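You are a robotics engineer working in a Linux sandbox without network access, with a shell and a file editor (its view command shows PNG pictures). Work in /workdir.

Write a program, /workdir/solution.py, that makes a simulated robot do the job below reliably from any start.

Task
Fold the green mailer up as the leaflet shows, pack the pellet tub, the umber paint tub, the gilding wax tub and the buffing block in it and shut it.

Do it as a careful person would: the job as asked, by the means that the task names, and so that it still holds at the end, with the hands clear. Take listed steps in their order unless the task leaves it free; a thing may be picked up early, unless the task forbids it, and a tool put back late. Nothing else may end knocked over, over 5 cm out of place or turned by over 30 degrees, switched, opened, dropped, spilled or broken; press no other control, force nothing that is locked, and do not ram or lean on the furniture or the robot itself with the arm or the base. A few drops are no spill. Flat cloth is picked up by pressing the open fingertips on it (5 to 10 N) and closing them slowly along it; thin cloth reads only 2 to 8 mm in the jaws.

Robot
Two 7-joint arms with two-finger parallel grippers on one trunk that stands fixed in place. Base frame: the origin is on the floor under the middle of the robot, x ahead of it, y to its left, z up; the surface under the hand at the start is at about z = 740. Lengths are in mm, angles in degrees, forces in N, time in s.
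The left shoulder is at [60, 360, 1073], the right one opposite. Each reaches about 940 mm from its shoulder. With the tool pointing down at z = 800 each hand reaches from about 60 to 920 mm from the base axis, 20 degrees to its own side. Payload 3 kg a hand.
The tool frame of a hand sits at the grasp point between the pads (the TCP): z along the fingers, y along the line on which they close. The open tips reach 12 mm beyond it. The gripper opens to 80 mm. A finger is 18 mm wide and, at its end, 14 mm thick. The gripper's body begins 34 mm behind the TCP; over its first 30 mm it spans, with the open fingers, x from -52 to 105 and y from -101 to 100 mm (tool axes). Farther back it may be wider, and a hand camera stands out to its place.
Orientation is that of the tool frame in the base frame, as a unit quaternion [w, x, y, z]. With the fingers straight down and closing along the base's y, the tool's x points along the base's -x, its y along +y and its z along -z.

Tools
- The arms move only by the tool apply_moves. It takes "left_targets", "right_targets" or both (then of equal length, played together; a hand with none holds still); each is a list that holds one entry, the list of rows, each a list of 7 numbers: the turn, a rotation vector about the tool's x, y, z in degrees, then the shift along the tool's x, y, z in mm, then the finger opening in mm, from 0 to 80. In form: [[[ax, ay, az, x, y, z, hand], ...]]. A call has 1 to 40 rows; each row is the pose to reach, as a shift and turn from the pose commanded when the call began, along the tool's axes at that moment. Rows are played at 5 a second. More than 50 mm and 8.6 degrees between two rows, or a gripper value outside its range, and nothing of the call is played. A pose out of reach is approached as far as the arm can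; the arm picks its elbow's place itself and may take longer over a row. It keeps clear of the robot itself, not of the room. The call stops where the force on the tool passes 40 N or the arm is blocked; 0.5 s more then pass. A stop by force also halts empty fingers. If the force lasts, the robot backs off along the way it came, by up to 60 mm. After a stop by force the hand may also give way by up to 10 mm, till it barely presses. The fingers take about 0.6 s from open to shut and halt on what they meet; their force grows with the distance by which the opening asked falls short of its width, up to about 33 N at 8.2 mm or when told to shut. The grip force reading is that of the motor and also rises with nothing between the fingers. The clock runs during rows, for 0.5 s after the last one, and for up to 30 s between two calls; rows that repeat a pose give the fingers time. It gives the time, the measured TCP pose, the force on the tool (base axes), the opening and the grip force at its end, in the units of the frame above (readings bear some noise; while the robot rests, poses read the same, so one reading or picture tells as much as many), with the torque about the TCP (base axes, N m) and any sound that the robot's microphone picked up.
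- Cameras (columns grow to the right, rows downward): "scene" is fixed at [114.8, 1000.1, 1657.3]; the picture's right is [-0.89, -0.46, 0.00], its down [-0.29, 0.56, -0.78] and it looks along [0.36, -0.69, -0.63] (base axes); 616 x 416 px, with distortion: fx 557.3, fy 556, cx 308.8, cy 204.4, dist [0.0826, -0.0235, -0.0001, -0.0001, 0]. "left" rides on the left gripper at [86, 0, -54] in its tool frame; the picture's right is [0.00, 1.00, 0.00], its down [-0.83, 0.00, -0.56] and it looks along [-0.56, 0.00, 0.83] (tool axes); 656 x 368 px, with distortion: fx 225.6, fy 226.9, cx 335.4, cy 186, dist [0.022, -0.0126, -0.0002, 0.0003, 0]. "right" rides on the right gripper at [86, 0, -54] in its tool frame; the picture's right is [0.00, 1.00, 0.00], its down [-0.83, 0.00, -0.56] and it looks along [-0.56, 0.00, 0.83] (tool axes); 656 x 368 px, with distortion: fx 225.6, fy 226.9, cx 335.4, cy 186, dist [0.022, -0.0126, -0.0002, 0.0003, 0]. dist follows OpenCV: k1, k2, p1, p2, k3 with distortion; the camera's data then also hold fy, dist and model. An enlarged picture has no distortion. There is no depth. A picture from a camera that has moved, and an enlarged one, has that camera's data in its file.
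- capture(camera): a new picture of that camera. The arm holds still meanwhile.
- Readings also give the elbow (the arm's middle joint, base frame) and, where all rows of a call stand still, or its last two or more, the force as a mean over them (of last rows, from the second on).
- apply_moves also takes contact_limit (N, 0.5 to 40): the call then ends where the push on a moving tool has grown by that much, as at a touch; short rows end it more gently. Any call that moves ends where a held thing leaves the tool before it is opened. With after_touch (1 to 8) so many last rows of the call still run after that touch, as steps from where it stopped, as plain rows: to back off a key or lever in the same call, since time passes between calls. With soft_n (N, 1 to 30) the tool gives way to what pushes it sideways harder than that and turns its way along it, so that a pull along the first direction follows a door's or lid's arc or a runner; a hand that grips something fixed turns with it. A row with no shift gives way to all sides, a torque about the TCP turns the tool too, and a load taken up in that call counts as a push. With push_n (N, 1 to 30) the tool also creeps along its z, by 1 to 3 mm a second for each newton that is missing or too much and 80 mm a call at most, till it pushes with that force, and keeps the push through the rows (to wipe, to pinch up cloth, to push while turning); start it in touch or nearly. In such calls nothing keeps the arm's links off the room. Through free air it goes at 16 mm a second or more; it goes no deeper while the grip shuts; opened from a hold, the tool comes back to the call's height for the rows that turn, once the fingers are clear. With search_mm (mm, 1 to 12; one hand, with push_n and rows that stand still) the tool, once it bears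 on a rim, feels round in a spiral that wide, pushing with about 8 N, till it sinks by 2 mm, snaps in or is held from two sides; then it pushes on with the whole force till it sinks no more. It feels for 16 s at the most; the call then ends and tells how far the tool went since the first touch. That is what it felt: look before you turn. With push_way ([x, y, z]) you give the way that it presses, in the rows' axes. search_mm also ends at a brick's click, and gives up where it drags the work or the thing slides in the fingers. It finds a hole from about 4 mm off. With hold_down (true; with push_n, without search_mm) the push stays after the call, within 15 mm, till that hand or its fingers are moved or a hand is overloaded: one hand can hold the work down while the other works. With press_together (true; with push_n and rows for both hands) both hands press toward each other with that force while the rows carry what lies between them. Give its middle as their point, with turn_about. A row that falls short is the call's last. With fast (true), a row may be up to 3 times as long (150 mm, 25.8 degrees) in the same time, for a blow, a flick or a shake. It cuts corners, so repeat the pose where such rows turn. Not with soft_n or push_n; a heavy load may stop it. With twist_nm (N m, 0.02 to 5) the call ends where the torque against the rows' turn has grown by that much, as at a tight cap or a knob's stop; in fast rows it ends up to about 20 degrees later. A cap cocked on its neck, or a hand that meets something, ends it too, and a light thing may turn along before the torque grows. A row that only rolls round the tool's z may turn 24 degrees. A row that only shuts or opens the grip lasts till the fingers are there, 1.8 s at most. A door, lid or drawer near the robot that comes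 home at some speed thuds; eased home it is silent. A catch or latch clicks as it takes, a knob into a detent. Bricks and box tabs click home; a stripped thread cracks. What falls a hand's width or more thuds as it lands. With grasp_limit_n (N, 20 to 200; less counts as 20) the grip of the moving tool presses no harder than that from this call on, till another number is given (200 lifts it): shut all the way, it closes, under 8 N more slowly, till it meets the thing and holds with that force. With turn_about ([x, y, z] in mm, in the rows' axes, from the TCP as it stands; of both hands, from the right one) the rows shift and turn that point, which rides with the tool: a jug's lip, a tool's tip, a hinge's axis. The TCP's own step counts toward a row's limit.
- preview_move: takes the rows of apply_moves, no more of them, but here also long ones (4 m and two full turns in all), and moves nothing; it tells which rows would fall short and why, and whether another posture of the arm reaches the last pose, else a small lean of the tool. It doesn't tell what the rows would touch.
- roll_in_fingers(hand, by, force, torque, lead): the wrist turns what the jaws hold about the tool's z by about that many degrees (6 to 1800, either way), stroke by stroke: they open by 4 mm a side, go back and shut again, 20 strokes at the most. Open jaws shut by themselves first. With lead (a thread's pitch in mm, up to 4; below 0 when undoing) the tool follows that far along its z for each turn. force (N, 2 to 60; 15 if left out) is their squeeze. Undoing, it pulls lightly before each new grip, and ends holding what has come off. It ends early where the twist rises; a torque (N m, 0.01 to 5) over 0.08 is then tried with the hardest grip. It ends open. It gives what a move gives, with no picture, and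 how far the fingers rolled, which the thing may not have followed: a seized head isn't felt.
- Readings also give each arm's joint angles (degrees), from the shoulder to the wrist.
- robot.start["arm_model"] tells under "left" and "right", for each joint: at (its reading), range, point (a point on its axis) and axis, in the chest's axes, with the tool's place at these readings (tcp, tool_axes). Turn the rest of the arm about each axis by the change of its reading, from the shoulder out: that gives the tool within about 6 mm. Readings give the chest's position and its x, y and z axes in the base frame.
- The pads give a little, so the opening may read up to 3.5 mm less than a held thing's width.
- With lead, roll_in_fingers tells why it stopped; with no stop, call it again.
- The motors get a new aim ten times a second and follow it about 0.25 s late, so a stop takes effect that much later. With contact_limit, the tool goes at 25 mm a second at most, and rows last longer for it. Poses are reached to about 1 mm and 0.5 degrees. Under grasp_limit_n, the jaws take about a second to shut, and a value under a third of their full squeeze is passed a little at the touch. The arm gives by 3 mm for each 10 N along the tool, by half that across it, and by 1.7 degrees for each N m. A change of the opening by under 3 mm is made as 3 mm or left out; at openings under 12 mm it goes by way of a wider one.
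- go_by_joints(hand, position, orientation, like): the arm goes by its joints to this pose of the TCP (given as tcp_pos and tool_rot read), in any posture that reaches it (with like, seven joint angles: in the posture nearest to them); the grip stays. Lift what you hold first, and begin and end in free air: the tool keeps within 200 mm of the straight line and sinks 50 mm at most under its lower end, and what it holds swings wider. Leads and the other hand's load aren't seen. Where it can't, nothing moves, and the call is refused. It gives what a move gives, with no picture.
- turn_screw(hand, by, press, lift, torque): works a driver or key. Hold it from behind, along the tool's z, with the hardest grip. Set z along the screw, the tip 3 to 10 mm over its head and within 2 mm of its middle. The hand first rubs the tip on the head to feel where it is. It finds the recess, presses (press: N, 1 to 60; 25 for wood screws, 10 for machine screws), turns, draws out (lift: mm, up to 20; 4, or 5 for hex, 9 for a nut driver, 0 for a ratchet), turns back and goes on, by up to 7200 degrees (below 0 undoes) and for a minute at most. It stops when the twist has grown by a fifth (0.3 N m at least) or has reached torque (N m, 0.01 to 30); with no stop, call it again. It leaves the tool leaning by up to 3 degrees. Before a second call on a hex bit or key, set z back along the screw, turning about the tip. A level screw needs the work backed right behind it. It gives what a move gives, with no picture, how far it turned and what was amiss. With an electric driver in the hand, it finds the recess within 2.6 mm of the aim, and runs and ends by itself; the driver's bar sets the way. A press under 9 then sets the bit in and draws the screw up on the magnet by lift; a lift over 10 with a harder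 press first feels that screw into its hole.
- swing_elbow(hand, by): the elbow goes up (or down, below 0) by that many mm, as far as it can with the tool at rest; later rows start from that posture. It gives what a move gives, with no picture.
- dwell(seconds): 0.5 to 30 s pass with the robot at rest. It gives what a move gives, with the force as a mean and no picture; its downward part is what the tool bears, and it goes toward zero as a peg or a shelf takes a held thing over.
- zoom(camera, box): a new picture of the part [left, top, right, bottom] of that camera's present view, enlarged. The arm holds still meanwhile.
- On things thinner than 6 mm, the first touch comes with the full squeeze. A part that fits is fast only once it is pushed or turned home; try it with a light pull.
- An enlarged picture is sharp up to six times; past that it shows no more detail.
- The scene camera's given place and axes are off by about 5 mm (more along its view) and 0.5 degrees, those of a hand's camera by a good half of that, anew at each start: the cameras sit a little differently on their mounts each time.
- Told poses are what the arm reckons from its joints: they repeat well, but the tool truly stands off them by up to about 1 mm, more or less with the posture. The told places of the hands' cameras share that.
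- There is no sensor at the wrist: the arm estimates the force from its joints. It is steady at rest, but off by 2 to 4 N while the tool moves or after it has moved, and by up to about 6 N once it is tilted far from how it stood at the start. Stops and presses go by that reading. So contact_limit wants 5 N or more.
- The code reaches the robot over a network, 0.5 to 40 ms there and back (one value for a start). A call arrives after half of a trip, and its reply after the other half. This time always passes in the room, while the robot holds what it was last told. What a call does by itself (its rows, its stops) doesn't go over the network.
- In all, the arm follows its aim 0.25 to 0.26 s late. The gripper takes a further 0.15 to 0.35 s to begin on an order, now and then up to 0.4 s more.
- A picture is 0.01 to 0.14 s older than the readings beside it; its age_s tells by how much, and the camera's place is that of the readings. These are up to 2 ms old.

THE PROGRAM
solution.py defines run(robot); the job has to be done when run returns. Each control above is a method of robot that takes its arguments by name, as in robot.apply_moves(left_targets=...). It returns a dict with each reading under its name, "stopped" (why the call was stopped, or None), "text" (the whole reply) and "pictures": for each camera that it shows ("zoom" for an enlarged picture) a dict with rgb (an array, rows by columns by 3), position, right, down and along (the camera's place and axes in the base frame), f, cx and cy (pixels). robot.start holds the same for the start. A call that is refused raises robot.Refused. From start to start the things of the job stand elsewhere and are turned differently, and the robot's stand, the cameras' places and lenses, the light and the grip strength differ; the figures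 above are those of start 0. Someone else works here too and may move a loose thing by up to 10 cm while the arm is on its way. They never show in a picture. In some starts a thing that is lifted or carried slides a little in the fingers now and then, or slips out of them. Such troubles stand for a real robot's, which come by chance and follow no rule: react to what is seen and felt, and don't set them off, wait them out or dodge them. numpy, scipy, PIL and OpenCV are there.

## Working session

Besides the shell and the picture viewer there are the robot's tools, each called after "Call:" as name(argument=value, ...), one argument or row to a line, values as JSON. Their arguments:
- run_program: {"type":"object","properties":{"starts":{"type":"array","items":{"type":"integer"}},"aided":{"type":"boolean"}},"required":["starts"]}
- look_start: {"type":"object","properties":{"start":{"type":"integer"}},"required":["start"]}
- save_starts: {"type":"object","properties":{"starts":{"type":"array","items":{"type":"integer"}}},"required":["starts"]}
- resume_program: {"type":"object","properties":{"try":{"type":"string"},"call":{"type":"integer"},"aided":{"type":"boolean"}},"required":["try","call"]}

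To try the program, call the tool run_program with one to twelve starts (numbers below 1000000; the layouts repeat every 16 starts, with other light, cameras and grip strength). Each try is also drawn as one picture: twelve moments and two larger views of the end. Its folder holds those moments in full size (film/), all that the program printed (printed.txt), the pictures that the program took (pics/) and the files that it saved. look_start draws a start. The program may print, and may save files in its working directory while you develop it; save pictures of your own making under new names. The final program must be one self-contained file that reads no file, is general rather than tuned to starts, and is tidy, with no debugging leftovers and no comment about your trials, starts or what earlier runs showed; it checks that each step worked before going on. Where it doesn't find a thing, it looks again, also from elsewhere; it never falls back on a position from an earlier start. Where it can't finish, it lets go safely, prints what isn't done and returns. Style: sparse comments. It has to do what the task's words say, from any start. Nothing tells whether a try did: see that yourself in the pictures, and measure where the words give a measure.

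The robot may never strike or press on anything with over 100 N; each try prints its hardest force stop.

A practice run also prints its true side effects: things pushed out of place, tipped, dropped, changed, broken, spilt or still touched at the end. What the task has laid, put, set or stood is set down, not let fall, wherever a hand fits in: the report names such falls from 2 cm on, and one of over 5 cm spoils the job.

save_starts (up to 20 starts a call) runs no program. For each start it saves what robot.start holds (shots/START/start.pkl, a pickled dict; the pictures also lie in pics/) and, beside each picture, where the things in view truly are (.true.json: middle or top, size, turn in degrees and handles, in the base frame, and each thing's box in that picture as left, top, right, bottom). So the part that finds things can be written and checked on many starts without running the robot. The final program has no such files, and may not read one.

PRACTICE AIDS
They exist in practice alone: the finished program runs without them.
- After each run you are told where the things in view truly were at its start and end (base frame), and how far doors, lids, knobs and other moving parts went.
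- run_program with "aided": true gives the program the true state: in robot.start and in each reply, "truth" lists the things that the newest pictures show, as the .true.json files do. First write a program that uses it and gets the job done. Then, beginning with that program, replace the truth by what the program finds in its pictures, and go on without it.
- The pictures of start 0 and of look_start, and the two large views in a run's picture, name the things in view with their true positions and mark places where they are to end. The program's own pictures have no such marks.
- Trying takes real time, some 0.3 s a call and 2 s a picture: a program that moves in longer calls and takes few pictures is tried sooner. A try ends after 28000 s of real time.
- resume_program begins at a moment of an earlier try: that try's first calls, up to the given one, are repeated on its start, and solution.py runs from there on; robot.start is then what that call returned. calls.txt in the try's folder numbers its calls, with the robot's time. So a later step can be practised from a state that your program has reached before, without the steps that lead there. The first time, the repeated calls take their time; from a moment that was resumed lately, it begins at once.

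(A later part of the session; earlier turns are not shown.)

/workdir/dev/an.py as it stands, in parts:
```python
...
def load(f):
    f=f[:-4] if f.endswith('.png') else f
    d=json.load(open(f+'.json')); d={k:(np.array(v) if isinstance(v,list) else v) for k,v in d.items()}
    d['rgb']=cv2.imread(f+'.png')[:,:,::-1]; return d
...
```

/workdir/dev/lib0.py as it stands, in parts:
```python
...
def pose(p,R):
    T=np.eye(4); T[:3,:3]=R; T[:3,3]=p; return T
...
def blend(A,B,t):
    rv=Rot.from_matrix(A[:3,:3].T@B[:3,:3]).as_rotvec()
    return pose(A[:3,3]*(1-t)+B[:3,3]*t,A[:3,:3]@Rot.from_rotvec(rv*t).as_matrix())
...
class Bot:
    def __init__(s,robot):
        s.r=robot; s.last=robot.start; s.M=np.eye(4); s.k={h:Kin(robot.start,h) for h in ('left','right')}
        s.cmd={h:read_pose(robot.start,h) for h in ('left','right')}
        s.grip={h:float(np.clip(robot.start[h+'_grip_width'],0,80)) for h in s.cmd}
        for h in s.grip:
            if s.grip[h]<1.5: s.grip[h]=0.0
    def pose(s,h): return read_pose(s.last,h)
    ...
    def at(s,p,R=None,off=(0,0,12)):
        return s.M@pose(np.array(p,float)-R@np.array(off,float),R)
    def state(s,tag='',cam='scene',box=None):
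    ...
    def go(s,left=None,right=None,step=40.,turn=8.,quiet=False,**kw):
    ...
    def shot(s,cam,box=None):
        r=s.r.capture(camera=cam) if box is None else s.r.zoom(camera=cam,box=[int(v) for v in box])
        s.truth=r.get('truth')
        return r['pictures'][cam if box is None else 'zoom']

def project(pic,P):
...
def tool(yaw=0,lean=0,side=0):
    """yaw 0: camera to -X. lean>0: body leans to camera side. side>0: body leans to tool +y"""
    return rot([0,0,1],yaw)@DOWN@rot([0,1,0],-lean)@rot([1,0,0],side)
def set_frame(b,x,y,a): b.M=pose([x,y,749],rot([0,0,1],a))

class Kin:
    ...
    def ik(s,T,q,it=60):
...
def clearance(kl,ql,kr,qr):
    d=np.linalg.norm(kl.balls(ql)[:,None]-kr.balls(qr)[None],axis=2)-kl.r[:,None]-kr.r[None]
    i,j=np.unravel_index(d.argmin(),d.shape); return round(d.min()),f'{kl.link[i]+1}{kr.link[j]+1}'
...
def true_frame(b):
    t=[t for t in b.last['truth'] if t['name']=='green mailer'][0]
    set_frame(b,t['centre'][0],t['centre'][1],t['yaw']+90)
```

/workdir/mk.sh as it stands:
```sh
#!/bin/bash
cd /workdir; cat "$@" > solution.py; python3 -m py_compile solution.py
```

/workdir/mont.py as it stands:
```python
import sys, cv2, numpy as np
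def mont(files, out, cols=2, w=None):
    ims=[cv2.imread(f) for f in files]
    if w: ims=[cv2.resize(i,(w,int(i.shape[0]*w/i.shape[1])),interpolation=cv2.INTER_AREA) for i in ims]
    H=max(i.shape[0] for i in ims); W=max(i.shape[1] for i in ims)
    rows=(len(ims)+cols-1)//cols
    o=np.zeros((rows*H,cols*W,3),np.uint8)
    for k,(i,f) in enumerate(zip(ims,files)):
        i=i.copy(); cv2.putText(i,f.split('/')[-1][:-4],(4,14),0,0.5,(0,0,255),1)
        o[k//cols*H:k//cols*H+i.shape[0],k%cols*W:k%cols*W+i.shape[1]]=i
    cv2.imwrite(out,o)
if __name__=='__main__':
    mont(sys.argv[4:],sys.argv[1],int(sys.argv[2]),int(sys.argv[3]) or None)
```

Call:
run_program(
  starts=[9],
  aided=true,
)

```text
start 9: the program ran to its end; ended at 18 s after 13 calls; force stops 0; side effects: kit box is still touched; picture: runs/010_start9/film.png
truly, at the start (base frame, mm): green mailer middle [548.0, 164.0, 750.0], turned -89.0 degrees; pellet tub middle [699.0, 447.0, 764.0], turned -168.0 degrees; green mailer inside top [552.0, 164.0, 752.0], turned -89.0 degrees; umber paint tub middle [690.0, -82.0, 762.0], turned 137.0 degrees; gilding wax tub middle [480.0, -99.0, 760.0], turned 167.0 degrees; buffing block middle [696.0, -161.0, 760.0], turned -86.0 degrees; green mailer left outer wall middle [545.0, 291.0, 750.0], turned to 0.0 degrees (shut 90.0, open 0.0); green mailer left front ear middle [458.0, 283.0, 750.0], turned to -0.0 degrees (shut 90.0, open 0.0); green mailer left wall top middle [544.0, 324.0, 750.0], turned to -0.0 degrees (shut 90.0, open 0.0); green mailer left inner wall middle [543.0, 355.0, 750.0], turned to -0.0 degrees (shut 90.0, open 0.0); green mailer front wall middle [460.0, 162.0, 750.0], turned to 0.0 degrees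 (shut 90.0, open 0.0); green mailer left back ear middle [632.0, 287.0, 750.0], turned to 0.0 degrees (shut 90.0, open 0.0); green mailer right inner wall middle [552.0, -28.0, 750.0], turned to -0.0 degrees (shut 90.0, open 0.0); green mailer back wall middle [636.0, 166.0, 750.0], turned to -0.0 degrees (shut 90.0, open 0.0); packing board middle [639.0, 166.0, 744.0], turned -89.0 degrees; green mailer right wall top middle [551.0, 4.0, 750.0], turned to -0.0 degrees (shut 90.0, open 0.0)
truly, at the end (base frame, mm): green mailer middle [549.0, 163.0, 750.0], turned -89.0 degrees; pellet tub middle [699.0, 447.0, 764.0], turned -168.0 degrees; green mailer inside top [553.0, 163.0, 752.0], turned -89.0 degrees; umber paint tub middle [690.0, -82.0, 762.0], turned 137.0 degrees; gilding wax tub middle [480.0, -99.0, 760.0], turned 167.0 degrees; buffing block middle [696.0, -161.0, 760.0], turned -86.0 degrees; green mailer front wall middle [461.0, 161.0, 751.0], turned to 0.1 degrees (shut 90.0, open 0.0); green mailer left front ear middle [460.0, 282.0, 751.0], turned to 0.0 degrees (shut 90.0, open 0.0); green mailer left outer wall middle [546.0, 291.0, 751.0], turned to 0.0 degrees (shut 90.0, open 0.0); green mailer left wall top middle [545.0, 323.0, 751.0], turned to -0.0 degrees (shut 90.0, open 0.0); green mailer right front ear middle [465.0, 40.0, 751.0], turned to 0.0 degrees (shut 90.0, open 0.0); green mailer back wall middle [637.0, 165.0, 750.0], turned to 0.0 degrees (shut 90.0, open 0.0); green mailer left inner wall middle [545.0, 355.0, 751.0], turned to -0.0 degrees (shut 90.0, open 0.0); packing board middle [639.0, 166.0, 744.0], turned -89.0 degrees; green mailer left back ear middle [633.0, 286.0, 750.0], turned to 0.0 degrees (shut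 90.0, open 0.0); green mailer right outer wall middle [552.0, 36.0, 751.0], turned to 0.0 degrees (shut 90.0, open 0.0)
truly, parts that move: green mailer left outer wall turns from 90 (shut) to 0 (open) degrees: 0 at the start, 0 to 0 on the way, 0 at the end; green mailer left front ear turns from 90 (shut) to 0 (open) degrees: -0 at the start, -0 to -0 on the way, 0 at the end; green mailer left wall top turns from 90 (shut) to 0 (open) degrees: -0 at the start, -0 to -0 on the way, -0 at the end; green mailer left inner wall turns from 90 (shut) to 0 (open) degrees: -0 at the start, -0 to -0 on the way, -0 at the end; green mailer front wall turns from 90 (shut) to 0 (open) degrees: 0 at the start, 0 to 0.1 on the way, 0.1 at the end; green mailer left back ear turns from 90 (shut) to 0 (open) degrees: 0 at the start, 0 to 0 on the way, 0 at the end; green mailer right inner wall turns from 90 (shut) to 0 (open) degrees: -0 at the start, -0 to -0 on the way, -0 at the end; green mailer back wall turns from 90 (shut) to 0 (open) degrees: -0 at the start, -0 to -0 on the way, 0 at the end
## top M[548.0, 164.0, 750.0] y1.0 t0
[[-2.22044605e-16  9.84807753e-01 -1.73648178e-01]
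 [ 1.00000000e+00  2.18671248e-16 -3.85576410e-17]
 [ 0.00000000e+00 -1.73648178e-01 -9.84807753e-01]]
t8.0 l p[-80.5  40.8   3.4] err 4.7/0.9 F[-3.6  2.  12.7] w75 c257/67 
t9.3 l p[-77.5  40.6   3.1] err 4.5/1.0 F[-2.2  0.5  9.7] w70 c254/67 
0.0 [-0.08, -0.57, 0.16]
## sq M[549.0, 163.0, 750.0] y1.0 t0
t10.4 l p[-77.3  40.2   5.5] err 4.3/1.0 F[-1.1  0.5  6.9] w70 c249/67 
0.2 [0.01, -0.5, 0.03]
## 5 M[549.0, 163.0, 750.0] y1.0 t0
t11.5 l p[-75.5  40.2   8.7] err 4.3/0.8 F[-2.  -0.1  7.4] w67 c238/67 
0.1 [0.06, -0.49, 0.03]
## 9 M[549.0, 163.0, 750.0] y1.0 t0
t12.8 l p[-74.4  40.3  12.6] err 4.2/0.8 F[-3.4 -0.9  7.8] w66 c229/67 
0.1 [-0.09, -0.57, 0.04]
## 14 M[549.0, 163.0, 750.0] y1.0 t0
t14.2 l p[-72.   40.2  16. ] err 4.1/0.9 F[-3.3 -0.7  6.6] w62 c220/67 
0.1 [-0.1, -0.34, -0.05]
## 19 M[548.0, 163.0, 750.0] y1.0 t0
t15.5 l p[-69.8  40.3  19.4] err 4.4/0.6 F[-3.9  1.   8.7] w62 c213/67 
0.1 [-0.06, -0.21, 0.02]
## 24 M[549.0, 163.0, 750.0] y1.0 t0
t16.6 l p[-65.8  40.2  20.4] err 4.0/0.7 F[-4.4  0.5 10.3] w53 c211/67 
0.1 [-0.08, -0.13, 0.15]
## 28 M[548.0, 163.0, 750.0] y1.0 t0
t17.9 l p[-76.9  40.3  26.3] err 4.0/0.5 F[-3.2  0.3  9.9] w78 c212/67 
## rel M[549.0, 163.0, 750.0] y1.0 t0
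```

```bash
cd /workdir; cat > dev/e2.py <<'E'

def run(robot):
    b=Bot(robot); set_frame(b,548,164,1.2)
    b.go(left=b.at([60,0,240],tool(0,-25)),quiet=True)
    b.state('top',cam='left')
    def L(x,z,t,w): return (b.at([x,40,z],tool(-90,0,t),(0,w/2+14,12)),w)
    x0=-120+76+14
    b.go(left=L(x0,40,-1.5,76),quiet=True)
    b.go(left=[L(x0,8,-1.5,76),L(x0,-5,-1.5,76),L(x0,-5,-1.5,76)],step=4)
    b.go(left=[L(x0-5,-5,-1.5,66)]*4); print(b.last['left_grip_force'],b.last['left_torque'])
    b.state('sq',cam=None)
    for t,w in ((3,66),(7,63),(12,63),(17,60),(22,57),(27,52)):
        b.go(left=[L(x0-5,-5,t,w)]*2,turn=2); print(b.last['left_grip_force'],b.last['left_torque'])
        b.state(t,cam=None)
    b.shot('left')
    b.go(left=[L(x0-5,-5,27,80)]*4)
    b.state('rel',cam=None)
E
./mk.sh dev/lib0.py dev/e2.py
```

```text
(no output)
```

Call:
run_program(
  starts=[9],
  aided=true,
)

```text
start 9: the program ran to its end; ended at 20 s after 13 calls; force stops 1, the hardest at 40 N; side effects: kit box is still touched; picture: runs/011_start9/film.png
truly, at the start (base frame, mm): green mailer middle [548.0, 164.0, 750.0], turned -89.0 degrees; pellet tub middle [699.0, 447.0, 764.0], turned -168.0 degrees; green mailer inside top [552.0, 164.0, 752.0], turned -89.0 degrees; umber paint tub middle [690.0, -82.0, 762.0], turned 137.0 degrees; gilding wax tub middle [480.0, -99.0, 760.0], turned 167.0 degrees; buffing block middle [696.0, -161.0, 760.0], turned -86.0 degrees; green mailer left outer wall middle [545.0, 291.0, 750.0], turned to 0.0 degrees (shut 90.0, open 0.0); green mailer left front ear middle [458.0, 283.0, 750.0], turned to -0.0 degrees (shut 90.0, open 0.0); green mailer left wall top middle [544.0, 324.0, 750.0], turned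 to -0.0 degrees (shut 90.0, open 0.0); green mailer left inner wall middle [543.0, 355.0, 750.0], turned to -0.0 degrees (shut 90.0, open 0.0); green mailer front wall middle [460.0, 162.0, 750.0], turned to 0.0 degrees (shut 90.0, open 0.0); green mailer left back ear middle [632.0, 287.0, 750.0], turned to 0.0 degrees (shut 90.0, open 0.0); green mailer right inner wall middle [552.0, -28.0, 750.0], turned to -0.0 degrees (shut 90.0, open 0.0); green mailer back wall middle [636.0, 166.0, 750.0], turned to -0.0 degrees (shut 90.0, open 0.0); packing board middle [639.0, 166.0, 744.0], turned -89.0 degrees; green mailer right wall top middle [551.0, 4.0, 750.0], turned to -0.0 degrees (shut 90.0, open 0.0)
truly, at the end (base frame, mm): green mailer middle [555.0, 163.0, 750.0], turned -89.0 degrees; pellet tub middle [699.0, 447.0, 764.0], turned -168.0 degrees; green mailer inside top [559.0, 163.0, 752.0], turned -89.0 degrees; umber paint tub middle [690.0, -82.0, 762.0], turned 137.0 degrees; gilding wax tub middle [480.0, -99.0, 760.0], turned 167.0 degrees; buffing block middle [696.0, -161.0, 760.0], turned -86.0 degrees; green mailer front wall middle [467.0, 161.0, 751.0], turned to 0.3 degrees (shut 90.0, open 0.0); green mailer left front ear middle [466.0, 282.0, 751.0], turned to 0.0 degrees (shut 90.0, open 0.0); green mailer left outer wall middle [552.0, 290.0, 751.0], turned to 0.0 degrees (shut 90.0, open 0.0); green mailer left wall top middle [552.0, 323.0, 751.0], turned to -0.0 degrees (shut 90.0, open 0.0); green mailer right front ear middle [471.0, 40.0, 751.0], turned to 0.1 degrees (shut 90.0, open 0.0); green mailer left inner wall middle [551.0, 355.0, 751.0], turned to -0.0 degrees (shut 90.0, open 0.0); packing board middle [639.0,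 166.0, 744.0], turned -89.0 degrees; green mailer back wall middle [643.0, 165.0, 750.0], turned to -0.0 degrees (shut 90.0, open 0.0); green mailer right outer wall middle [558.0, 35.0, 751.0], turned to 0.0 degrees (shut 90.0, open 0.0); green mailer left back ear middle [639.0, 286.0, 751.0], turned to 0.0 degrees (shut 90.0, open 0.0)
truly, parts that move: green mailer left outer wall turns from 90 (shut) to 0 (open) degrees: 0 at the start, 0 to 0 on the way, 0 at the end; green mailer left front ear turns from 90 (shut) to 0 (open) degrees: -0 at the start, -0 to -0 on the way, 0 at the end; green mailer left wall top turns from 90 (shut) to 0 (open) degrees: -0 at the start, -0 to -0 on the way, -0 at the end; green mailer left inner wall turns from 90 (shut) to 0 (open) degrees: -0 at the start, -0 to -0 on the way, -0 at the end; green mailer front wall turns from 90 (shut) to 0 (open) degrees: 0 at the start, 0 to 4.5 on the way, 0.3 at the end; green mailer left back ear turns from 90 (shut) to 0 (open) degrees: 0 at the start, 0 to 0 on the way, 0 at the end; green mailer right inner wall turns from 90 (shut) to 0 (open) degrees: -0 at the start, -0 to -0 on the way, -0 at the end; green mailer back wall turns from 90 (shut) to 0 (open) degrees: -0 at the start, -0 to -0 on the way, -0 at the end
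## top M[548.0, 164.0, 750.0] y1.0 t0
t9.0 l p[-81.4  40.4   1.3] err 7.7/0.1 F[-3.9  5.2 23.1] w76 c263/67 
t10.7 l p[-80.8  40.1   1.2] err 7.5/0.3 F[-2.7  5.1 22.4] w68 c263/67 
6.2 [-0.12, 0.08, 0.24]
## sq M[550.0, 163.0, 750.0] y1.0 t0
t12.0 l p[-80.8  39.6   3.7] err 6.3/1.2 F[-3.9  1.2 14. ] w68 c253/67 
5.1 [-0.07, -0.68, 0.13]
## 3 M[551.0, 163.0, 750.0] y1.0 t0 FW=4
  >> stopped in row 3 (left hand): the force on the tool passed its limit at 40 N (the readings are from after the stop); the commanded pose is now the measured one
t13.1 l p[-80.1  39.7   5.2] err 0.0/0.0 F[-1.7  0.   2.2] w68 c251/67 STOP
0.0 [-0.14, -0.37, 0.08]
## 7 M[557.0, 163.0, 750.0] y1.0 t0
t14.8 l p[-77.7  39.4  10. ] err 5.9/0.6 F[-5.   1.3 13.9] w61 c233/67 
0.0 [-0.1, -0.66, -0.03]
## 12 M[556.0, 163.0, 750.0] y1.0 t0
t16.1 l p[-76.1  39.1  13.9] err 6.2/0.5 F[-7.7  2.5 14.6] w61 c223/67 
0.1 [-0.12, -0.58, -0.02]
## 17 M[556.0, 163.0, 750.0] y1.0 t0
t17.4 l p[-72.9  39.1  16.4] err 5.8/0.4 F[-3.4  1.3 11.9] w55 c217/67 
0.0 [-0.01, -0.47, 0.03]
## 22 M[555.0, 163.0, 750.0] y1.0 t0
t18.7 l p[-69.5  39.1  18.5] err 5.5/0.2 F[-6.7 -0.4 16.2] w50 c213/67 
0.1 [-0.01, -0.47, 0.05]
## 27 M[555.0, 163.0, 750.0] y1.0 t0
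t20.1 l p[-82.2  39.   24.8] err 5.5/0.5 F[-4.4 -0.1 15.2] w78 c213/67 
## rel M[555.0, 163.0, 750.0] y1.0 t0
```

```bash
cd /workdir; cat >> dev/lib0.py <<'E'
def look(b,cam,P,w=100,tag=None):
    p0=b.r.start['pictures'].get(cam) if cam=='scene' else None
    if cam=='scene': pic=b.scene
    else:
        T=b.pose(cam); R=T[:3,:3]; pic=dict(position=T[:3,3]+R@[86,0,-54],right=R@[0,1,0],down=R@[-.827,0,-.562],along=R@[-.562,0,.827],f=225.6,cx=335.4,cy=186)
    u,v=project(pic,(b.M@[*P,1])[:3])[0]; h=w*.56
    u=np.clip(u,w/2,610-w/2); v=np.clip(v,h/2,366-h/2)
    return b.shot(cam,[u-w/2,v-h/2,u+w/2,v+h/2])
E
cat > dev/e2.py <<'E'

def run(robot):
    b=Bot(robot); set_frame(b,548,164,1.2)
    b.go(left=b.at([60,0,240],tool(0,-25)),quiet=True)
    def L(x,z,t,w): return (b.at([x,60,z],tool(-90,0,t),(0,w/2+14,12)),w)
    x0=-120+76+14
    b.go(left=L(x0,40,-1.5,76),right=(b.at([-105,-200,150],tool(90,45),(86,0,-54)),80),quiet=True)
    b.go(right=b.at([-105,-170,32],tool(90,45),(86,0,-54)))
    b.go(left=[L(x0,8,-1.5,76),L(x0,-3,-1.5,76),L(x0,-3,-1.5,76)],step=4)
    b.go(left=[L(x0-5,-3,-1.5,66)]*4); print(b.last['left_grip_force'],b.last['left_torque'])
    look(b,'right',[-80,60,5],120)
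    b.state('sq',cam=None)
    for t,w in ((0,66),(1.5,66),(3,66),(4,66),(5,66),(6,66),(7,66),(8,63),(10,63),(12,63)):
        b.go(left=[L(x0-5,-3,t,w)]*2,turn=.5); print(b.last['left_grip_force'],b.last['left_torque'])
        b.state(t,cam=None)
        if t in (3,5,7,10,12): look(b,'right',[-80,60,5],120)
E
./mk.sh dev/lib0.py dev/e2.py
```

```text
(no output)
```

Call:
run_program(
  starts=[9],
  aided=true,
)

```text
start 9: the program ran to its end; ended at 23 s after 21 calls; force stops 0; side effects: kit box is still touched; picture: runs/012_start9/film.png
truly, at the start (base frame, mm): green mailer middle [548.0, 164.0, 750.0], turned -89.0 degrees; pellet tub middle [699.0, 447.0, 764.0], turned -168.0 degrees; green mailer inside top [552.0, 164.0, 752.0], turned -89.0 degrees; umber paint tub middle [690.0, -82.0, 762.0], turned 137.0 degrees; gilding wax tub middle [480.0, -99.0, 760.0], turned 167.0 degrees; buffing block middle [696.0, -161.0, 760.0], turned -86.0 degrees; green mailer left outer wall middle [545.0, 291.0, 750.0], turned to 0.0 degrees (shut 90.0, open 0.0); green mailer left front ear middle [458.0, 283.0, 750.0], turned to -0.0 degrees (shut 90.0, open 0.0); green mailer left wall top middle [544.0, 324.0, 750.0], turned to -0.0 degrees (shut 90.0, open 0.0); green mailer left inner wall middle [543.0, 355.0, 750.0], turned to -0.0 degrees (shut 90.0, open 0.0); green mailer front wall middle [460.0, 162.0, 750.0], turned to 0.0 degrees (shut 90.0, open 0.0); green mailer left back ear middle [632.0, 287.0, 750.0], turned to 0.0 degrees (shut 90.0, open 0.0); green mailer right inner wall middle [552.0, -28.0, 750.0], turned to -0.0 degrees (shut 90.0, open 0.0); green mailer back wall middle [636.0, 166.0, 750.0],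 turned to -0.0 degrees (shut 90.0, open 0.0); packing board middle [639.0, 166.0, 744.0], turned -89.0 degrees; green mailer right wall top middle [551.0, 4.0, 750.0], turned to -0.0 degrees (shut 90.0, open 0.0)
truly, at the end (base frame, mm): green mailer middle [551.0, 163.0, 750.0], turned -89.0 degrees; pellet tub middle [699.0, 447.0, 764.0], turned -168.0 degrees; green mailer inside top [555.0, 163.0, 752.0], turned -89.0 degrees; umber paint tub middle [690.0, -82.0, 762.0], turned 137.0 degrees; gilding wax tub middle [480.0, -99.0, 760.0], turned 167.0 degrees; buffing block middle [696.0, -161.0, 760.0], turned -86.0 degrees; green mailer front wall middle [464.0, 161.0, 751.0], turned to 1.1 degrees (shut 90.0, open 0.0); green mailer left front ear middle [462.0, 282.0, 751.0], turned to 0.0 degrees (shut 90.0, open 0.0); green mailer right front ear middle [467.0, 40.0, 751.0], turned to 0.0 degrees (shut 90.0, open 0.0); green mailer left outer wall middle [549.0, 291.0, 751.0], turned to 0.0 degrees (shut 90.0, open 0.0); green mailer left wall top middle [548.0, 323.0, 751.0], turned to -0.0 degrees (shut 90.0, open 0.0); green mailer right outer wall middle [554.0, 36.0, 750.0], turned to 0.0 degrees (shut 90.0, open 0.0); green mailer right wall top middle [554.0, 3.0, 751.0], turned to -0.0 degrees (shut 90.0, open 0.0); green mailer left inner wall middle [548.0, 355.0, 751.0], turned to -0.0 degrees (shut 90.0, open 0.0); green mailer right inner wall middle [555.0, -29.0, 751.0], turned to -0.0 degrees (shut 90.0, open 0.0); green mailer left back ear middle [636.0, 286.0, 750.0], turned to 0.0 degrees (shut 90.0, open 0.0)
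truly, parts that move: green mailer left outer wall turns from 90 (shut) to 0 (open) degrees: 0 at the start, 0 to 0 on the way, 0 at the end; green mailer left front ear turns from 90 (shut) to 0 (open) degrees: -0 at the start, -0 to -0 on the way, 0 at the end; green mailer left wall top turns from 90 (shut) to 0 (open) degrees: -0 at the start, -0 to -0 on the way, -0 at the end; green mailer left inner wall turns from 90 (shut) to 0 (open) degrees: -0 at the start, -0 to -0 on the way, -0 at the end; green mailer front wall turns from 90 (shut) to 0 (open) degrees: 0 at the start, 0 to 1.1 on the way, 1.1 at the end; green mailer left back ear turns from 90 (shut) to 0 (open) degrees: 0 at the start, 0 to 0 on the way, 0 at the end; green mailer right inner wall turns from 90 (shut) to 0 (open) degrees: -0 at the start, -0 to -0 on the way, -0 at the end; green mailer back wall turns from 90 (shut) to 0 (open) degrees: -0 at the start, -0 to -0 on the way, -0 at the end
t6.0 r p[-105.9  -62.8   45.8] err 1.0/0.2 F[-0.1  1.6 -0.5] w80 c68/77 
t8.9 l p[-81.4  60.    1.5] err 5.9/0.1 F[-3.   5.3 16.8] w76 c60/77 
t10.6 l p[-80.7  59.3   1.7] err 6.1/0.4 F[-1.6  2.3 15.3] w66 c59/77 
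0.2 [-0.08, -0.02, 0.25]
## sq M[552.0, 163.0, 750.0] y1.0 t0
t12.0 l p[-80.7  59.3   2.1] err 5.3/1.1 F[-2.7  1.6 12.1] w66 c60/77 
0.0 [-0.05, -0.43, 0.23]
## 0 M[552.0, 163.0, 750.0] y1.0 t0 FW=1
t13.3 l p[-80.8  59.3   2.9] err 4.8/0.9 F[-2.1  1.3 10. ] w66 c59/77 
0.0 [-0.05, -0.54, 0.2]
## 1.5 M[552.0, 163.0, 750.0] y1.0 t0 FW=1
t14.6 l p[-80.3  59.2   4.3] err 5.1/0.8 F[-3.5  1.5  9.6] w65 c58/77 
0.0 [-0.02, -0.57, 0.07]
## 3 M[552.0, 163.0, 750.0] y1.0 t0 FW=1
t15.8 l p[-80.3  59.2   4.8] err 4.8/1.0 F[-3.2  1.6  9.3] w65 c58/77 
0.1 [0.02, -0.57, 0.15]
## 4 M[552.0, 163.0, 750.0] y1.0 t0 FW=1
t16.9 l p[-80.5  59.2   5.1] err 4.3/1.1 F[-3.1  1.1  9.5] w65 c59/77 
0.0 [-0.08, -0.58, 0.17]
## 5 M[552.0, 163.0, 750.0] y1.0 t0 FW=1
t18.0 l p[-80.3  59.2   5.6] err 4.0/1.4 F[-3.4  1.4  9.7] w65 c58/77 
0.0 [-0.08, -0.66, 0.19]
## 6 M[552.0, 163.0, 750.0] y1.0 t0 FW=1
t19.1 l p[-80.3  59.1   6.7] err 4.2/1.1 F[-3.8 -0.4  9.2] w65 c59/77 
0.0 [-0.12, -0.82, 0.07]
## 7 M[552.0, 163.0, 750.0] y1.0 t0 FW=1
t20.3 l p[-78.9  59.3   7. ] err 3.9/1.2 F[-2.5 -0.3  9.5] w62 c59/77 
0.0 [-0.07, -0.66, 0.06]
## 8 M[551.0, 163.0, 750.0] y1.0 t0 FW=1
t21.8 l p[-78.5  59.3   8.7] err 4.1/1.0 F[-2.6 -0.4 10. ] w62 c59/77 
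0.1 [0.0, -0.58, 0.02]
## 10 M[551.0, 163.0, 750.0] y1.0 t0 FW=1
t23.4 l p[-78.1  59.   10. ] err 3.9/1.3 F[-2.3  1.1 10.3] w62 c59/77 
0.1 [0.02, -0.49, 0.05]
## 12 M[551.0, 163.0, 750.0] y1.0 t0 FW=1
```

```bash
cd /workdir; D=$(ls -d runs/* | tail -1); python3 mont.py pics/a.png 2 0 $D/pics/0*zoom.png
```

```text
(no output)
```

View /workdir/pics/a.png

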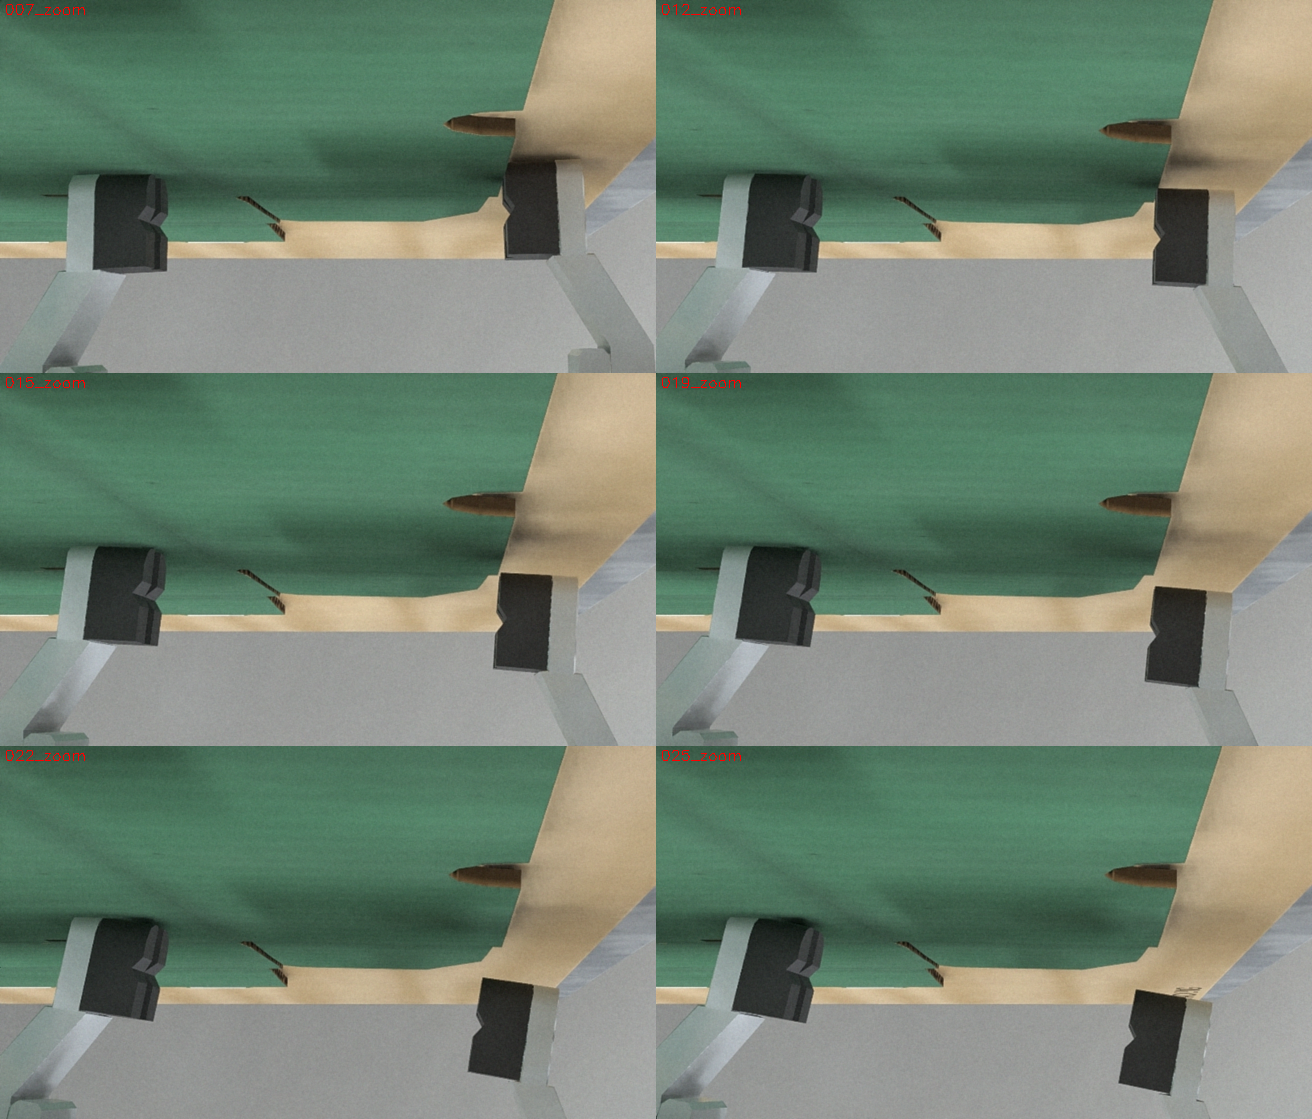

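```bash
cd /workdir
cat > dev/e2.py <<'E'

def run(robot):
    b=Bot(robot); set_frame(b,548,164,1.2)
    b.go(left=b.at([60,0,240],tool(0,-25)),quiet=True)
    b.state('top',cam='left')
    RL=tool(0,0)
    b.go(left=(b.at([45,0,10],RL),80),quiet=True)
    b.go(left=[b.at([45,0,-1],RL)]*3,step=3)
    for x in (15,-15,-35):
        b.go(left=b.at([x,0,-1],RL),step=8)
        b.state('drag',cam=None)
    b.go(left=b.at([-35,0,30],RL),quiet=True)
    true_frame(b)
    RL=tool(0,-32); o=(-9,0,12)
    def R(x,z,lean=0): return b.at([x,-20,z],tool(0,lean),(-9,0,12))
    b.go(left=(b.at([45,0,20],RL,o),80),right=(R(-150,60,30),0),quiet=True)
    b.go(left=[b.at([45,0,-2],RL,o)]*3,step=3)
    b.go(right=[R(-150,-20,50),R(-112,-8,50)],step=15)
    for z in (2,10,20):
        b.go(right=[R(-108,z,50)]*3,step=3)
        b.state(z,cam=None)
    b.go(right=[R(-108,5,50)]*3,step=3)
    b.state('rel',cam=None)
    for A in (45,70,90,110,130):
        pts=[]
        for a in list(range(10,A,10))+[A]*3:
            c,s=np.cos(np.radians(a)),np.sin(np.radians(a))
            pts.append(R(-59-45*c-1.5*s,1.5+45*s-1.5*c,50))
        b.go(right=pts,step=10)
        b.state('push%d'%A,cam=None)
        b.go(right=pts[::-2]+[pts[0]]*2,step=20)
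        b.state('rel',cam=None)
    b.last=robot.dwell(seconds=5); b.state('wait',cam=None)
    b.last=robot.dwell(seconds=30); b.state('wait',cam=None)
E
./mk.sh dev/lib0.py dev/e2.py
```

```text
(no output)
```

Call:
run_program(
  starts=[9],
  aided=true,
)

```text
start 9: the program ran to its end; ended at 88 s after 27 calls; force stops 0; side effects: kit box is still touched; picture: runs/013_start9/film.png
truly, at the start (base frame, mm): green mailer middle [548.0, 164.0, 750.0], turned -89.0 degrees; pellet tub middle [699.0, 447.0, 764.0], turned -168.0 degrees; green mailer inside top [552.0, 164.0, 752.0], turned -89.0 degrees; umber paint tub middle [690.0, -82.0, 762.0], turned 137.0 degrees; gilding wax tub middle [480.0, -99.0, 760.0], turned 167.0 degrees; buffing block middle [696.0, -161.0, 760.0], turned -86.0 degrees; green mailer left outer wall middle [545.0, 291.0, 750.0], turned to 0.0 degrees (shut 90.0, open 0.0); green mailer left front ear middle [458.0, 283.0, 750.0], turned to -0.0 degrees (shut 90.0, open 0.0); green mailer left wall top middle [544.0, 324.0, 750.0], turned to -0.0 degrees (shut 90.0, open 0.0); green mailer left inner wall middle [543.0, 355.0, 750.0], turned to -0.0 degrees (shut 90.0, open 0.0); green mailer front wall middle [460.0, 162.0, 750.0], turned to 0.0 degrees (shut 90.0, open 0.0); green mailer left back ear middle [632.0, 287.0, 750.0], turned to 0.0 degrees (shut 90.0, open 0.0); green mailer right inner wall middle [552.0, -28.0, 750.0], turned to -0.0 degrees (shut 90.0, open 0.0); green mailer back wall middle [636.0, 166.0, 750.0], turned to -0.0 degrees (shut 90.0, open 0.0); packing board middle [639.0, 166.0, 744.0], turned -89.0 degrees; green mailer right wall top middle [551.0, 4.0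, 750.0], turned to -0.0 degrees (shut 90.0, open 0.0)
truly, at the end (base frame, mm): green mailer middle [505.0, 163.0, 750.0], turned -89.0 degrees; pellet tub middle [699.0, 447.0, 764.0], turned -168.0 degrees; green mailer inside top [509.0, 163.0, 752.0], turned -89.0 degrees; umber paint tub middle [690.0, -82.0, 762.0], turned 137.0 degrees; gilding wax tub middle [479.0, -99.0, 760.0], turned 167.0 degrees; buffing block middle [696.0, -161.0, 760.0], turned -86.0 degrees; green mailer front wall middle [418.0, 161.0, 757.0], turned to 13.6 degrees (shut 90.0, open 0.0); green mailer back wall middle [593.0, 165.0, 753.0], turned to 4.8 degrees (shut 90.0, open 0.0); packing board middle [639.0, 166.0, 744.0], turned -89.0 degrees; green mailer right front ear middle [421.0, 40.0, 757.0], turned to 0.0 degrees (shut 90.0, open 0.0); green mailer right back ear middle [594.0, 44.0, 753.0], turned to 0.1 degrees (shut 90.0, open 0.0); green mailer right outer wall middle [507.0, 36.0, 751.0], turned to 0.8 degrees (shut 90.0, open 0.0); green mailer left back ear middle [589.0, 286.0, 753.0], turned to 0.1 degrees (shut 90.0, open 0.0); green mailer left outer wall middle [502.0, 291.0, 751.0], turned to 0.9 degrees (shut 90.0, open 0.0); green mailer lid middle [679.0, 167.0, 760.0], turned to 0.0 degrees (shut 90.0, open 0.0); green mailer left front ear middle [416.0, 282.0, 757.0], turned to 0.0 degrees (shut 90.0, open 0.0)
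truly, parts that move: green mailer left outer wall turns from 90 (shut) to 0 (open) degrees: 0 at the start, 0 to 3.5 on the way, 0.9 at the end; green mailer left front ear turns from 90 (shut) to 0 (open) degrees: -0 at the start, -0 to -0 on the way, 0 at the end; green mailer left wall top turns from 90 (shut) to 0 (open) degrees: -0 at the start, -0 to -0 on the way, -0 at the end; green mailer left inner wall turns from 90 (shut) to 0 (open) degrees: -0 at the start, -0 to -0 on the way, -0 at the end; green mailer front wall turns from 90 (shut) to 0 (open) degrees: 0 at the start, 0 to 31 on the way, 13.6 at the end; green mailer left back ear turns from 90 (shut) to 0 (open) degrees: 0 at the start, 0 to 0.1 on the way, 0.1 at the end; green mailer right inner wall turns from 90 (shut) to 0 (open) degrees: -0 at the start, -0 to -0 on the way, 0 at the end; green mailer back wall turns from 90 (shut) to 0 (open) degrees: -0 at the start, -0 to 18.8 on the way, 4.8 at the end
8] w80 c192/67 
## drag M[508.0, 163.0, 750.0] y1.0 t0
t10.1 l p[-32.8  -0.    2.7] err 4.3/0.3 F[ 5.  -0.8  8.1] w80 c202/67 
## drag M[494.0, 162.0, 750.0] y1.0 t0
SHORT left 10.4 13.5
SHORT right 232.3 14.8
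  >> right hand out of reach, approached as far as the arm can: row 7 (row 7: the arm would meet the other arm; short by 38.0 mm and 2.0 degrees)
t16.3 l p[37.5  0.3  7.3] err 4.6/0.3 F[-5.8  1.2 14.5] w80 c74/77 
t21.2 r p[-118.3  -19.8  -14.3] err 0.8/0.3 F[-8.3 -2.9  2.3] w0 c119/77 
t23.0 r p[-114.9  -19.5   -4. ] err 1.5/0.2 F[-3.2 -0.1 -5. ] w0 c113/77 
## 2 M[495.0, 162.0, 751.0] y1.0 t1 BW=1 FW=4
t24.5 r p[-114.3  -20.4    4. ] err 1.1/0.2 F[-1.8  0.2 -5. ] w0 c110/77 
## 10 M[495.0, 162.0, 754.0] y1.0 t3 BW=3 FW=6 LOW=1 ROW=1
t26.2 r p[-114.4  -20.    13.2] err 0.6/0.2 F[ 0.1  0.2 -4.6] w0 c109/77 
## 20 M[496.0, 162.0, 756.0] y1.0 t5 BW=6 FW=7 LOW=1 ROW=1
t28.1 r p[-114.1  -19.7   -0.9] err 1.1/0.2 F[-2.7 -0.7 -4.2] w0 c113/77 
## rel M[495.0, 162.0, 752.0] y1.0 t1 BW=1 FW=6 LOW=1 ROW=1
t30.0 r p[-99.9 -19.8  25.8] err 2.3/0.2 F[-3.8 -0.2 -5.4] w0 c93/77 
## push45 M[498.0, 162.0, 762.0] y1.0 t11 BW=11 FW=11 LOW=2 ROW=2
t31.8 r p[-109.8  -19.7    1.7] err 0.9/0.2 F[-0.4 -0.6 -3.7] w0 c108/77 
## rel M[497.0, 162.0, 753.0] y1.0 t3 BW=3 FW=7 LOW=1 ROW=1
t34.1 r p[-83.8 -19.8  36.9] err 2.3/0.2 F[-6.7  1.  -4.4] w0 c77/77 
## push70 M[500.0, 162.0, 761.0] y1.0 t10 BW=10 FW=31 LOW=2 ROW=2
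t36.0 r p[-109.5  -20.     1.8] err 0.9/0.3 F[-1.1 -0.3 -4.5] w0 c107/77 
## rel M[498.0, 162.0, 750.0] y2.0 t0 FW=14 LOW=1 ROW=1
t38.7 r p[-67.9 -19.6  40. ] err 1.7/0.3 F[-5.3  0.  -5.9] w0 c62/77 
## push90 M[501.0, 162.0, 768.0] y2.0 t17 BW=17 FW=26 LOW=3 ROW=3
t40.8 r p[-109.6  -19.9    2. ] err 1.1/0.2 F[ 0.  -1.3 -1.7] w0 c107/77 
## rel M[498.0, 162.0, 750.0] y2.0 t0 BW=3 FW=14 LOW=1 ROW=1
t44.0 r p[-59.  -18.3  39.6] err 8.6/0.4 F[-21.8  -1.3  -1.1] w0 c55/77 
## push110 M[505.0, 163.0, 769.0] y1.0 t19 BW=19 FW=24 LOW=4 ROW=4
t46.3 r p[-109.9  -20.     1.6] err 0.8/0.2 F[-1.4 -0.1 -1.6] w0 c108/77 
## rel M[498.0, 162.0, 750.0] y2.0 t0 BW=4 FW=14 LOW=1 ROW=1
t49.8 r p[-50.4 -16.7  32.3] err 13.9/0.5 F[-31.2  -3.6  -0.5] w0 c50/77 
## push130 M[515.0, 165.0, 766.0] y2.0 t15 BW=15 FW=28 LOW=3 ROW=3
t52.4 r p[-109.5  -20.     1.7] err 0.8/0.2 F[-0.6  1.1 -3.7] w0 c108/77 
## rel M[505.0, 163.0, 750.0] y1.0 t0 BW=5 FW=14 LOW=1 ROW=1
## wait M[505.0, 163.0, 750.0] y1.0 t0 BW=5 FW=14 LOW=1 ROW=1
## wait M[505.0, 163.0, 750.0] y1.0 t0 BW=5 FW=14 LOW=1 ROW=1
```

```bash
cd /workdir; head -9 runs/013_start9/printed.txt | cut -c1-200; cat runs/013_start9/calls.txt | head -12
```

```text
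## top M[548.0, 164.0, 750.0] y1.0 t0
t6.3 l p[45.  -0.   2.5] err 3.5/0.2 F[-4.   0.7 11.1] w80 c170/67 
t7.6 l p[17.3 -0.2  2.8] err 4.4/0.2 F[ 2.1  1.3 12. ] w80 c179/67 
## drag M[529.0, 163.0, 750.0] y1.0 t0
t8.9 l p[-12.9  -0.2   2.7] err 4.3/0.2 F[ 1.1  1.5 16.8] w80 c192/67 
## drag M[508.0, 163.0, 750.0] y1.0 t0
t10.1 l p[-32.8  -0.    2.7] err 4.3/0.3 F[ 5.  -0.8  8.1] w80 c202/67 
## drag M[494.0, 162.0, 750.0] y1.0 t0
SHORT left 10.4 13.5
1 2.1 s apply_moves
2 2.1 s capture
3 4.6 s apply_moves
4 6.3 s apply_moves
5 7.6 s apply_moves
6 8.9 s apply_moves
7 10.1 s apply_moves
8 10.8 s apply_moves
9 13.6 s apply_moves
10 16.3 s apply_moves
11 21.2 s apply_moves
12 23.0 s apply_moves
```

```bash
cd /workdir
cat > tmp.py <<'E'
from dev.an import *
st=pickle.load(open('shots/9/start.pkl','rb'))
class R: start=st
b=Bot(R); set_frame(b,494,162,1.2)
def path(h,Ts):
    q=b.q(h); T0=b.pose(h)
    for T in Ts:
        for t in np.linspace(0,1,8)[1:]: q,o=b.k[h].ik(blend(T0,T,t),q)
        T0=T
    return q,o
def test(L,Rr):
    ql,o1=path('left',L); qr,o2=path('right',Rr)
    print(o1,o2,clearance(b.k['left'],ql,b.k['right'],qr),ql.round(),qr.round())
for ll in (0,20):
 for X in (10,30):
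  for lr in (30,50):
    test([b.at([0,20,100],tool(-90)),b.at([X,20,0],tool(180,ll))],[b.at([-38,-25,45],tool(0,lr),(-9,0,12))])
E
python3 tmp.py
cat > dev/e2.py <<'E'

def run(robot):
    b=Bot(robot); set_frame(b,494,162,1.2)
    RL=tool(180,20); o=(9,0,12)
    def R(x,z,lean=0): return b.at([x,-25,z],tool(0,lean),(-9,0,12))
    b.go(left=[b.at([0,20,60],tool(-90)),(b.at([20,20,20],RL,o),80)],quiet=True)
    b.go(left=[b.at([20,20,-3],RL,o)]*3,step=3)
    b.go(right=[(R(-170,120,30),0),R(-150,-20,50),R(-112,-8,50)],step=30)
    for A in (20,45,70,90,110,125):
        pts=[]
        for a in list(range(0,A,10))+[A]*3:
            c,s=np.cos(np.radians(a)),np.sin(np.radians(a))
            pts.append(R(-59-48*c-1.5*s,1.5+48*s-1.5*c,50))
        b.go(right=pts,step=10)
        b.state('push%d'%A,cam=None)
        b.go(right=pts[::-2]+[pts[0]]*2,step=20)
        b.state('rel',cam=None)
    b.shot('scene')
E
./mk.sh dev/lib0.py dev/e2.py; sed -i "s/s.k={h:Kin(robot.start,h) for h in ('left','right')}/s.k={h:Kin(robot.start if 'arm_model' in robot.start else pickle.load(open('\/workdir\/shots\/9\/start.pkl','rb')),h) for h in ('left','right')}/" dev/lib0.py; ./mk.sh dev/lib0.py dev/e2.py
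```

```text
True True (7, '77') [   1.   28.   16.  138.  -27.   17. -137.] [ 68.  36. -16. 116. -54.  19. 105.]
True True (20, '77') [   1.   28.   16.  138.  -27.   17. -137.] [111.  59. -56. 120. -40.   5. 117.]
True True (24, '77') [   1.   30.   16.  135.  -26.   19. -139.] [ 68.  36. -16. 116. -54.  19. 105.]
True True (40, '77') [   1.   30.   16.  135.  -26.   19. -139.] [111.  59. -56. 120. -40.   5. 117.]
True True (32, '77') [  -4.   34.   22.  125.   -9.   43. -154.] [ 68.  36. -16. 116. -54.  19. 105.]
True True (48, '77') [  -4.   34.   22.  125.   -9.   43. -154.] [111.  59. -56. 120. -40.   5. 117.]
True True (46, '77') [  -4.   36.   22.  121.   -9.   45. -155.] [ 68.  36. -16. 116. -54.  19. 105.]
True True (65, '77') [  -4.   36.   22.  121.   -9.   45. -155.] [111.  59. -56. 120. -40.   5. 117.]
```

```bash
cd /workdir; sed -i 's/\[20,20,/[26,20,/g; s/,50)/,40)/g' dev/e2.py; ./mk.sh dev/lib0.py dev/e2.py
```

```text
(no output)
```

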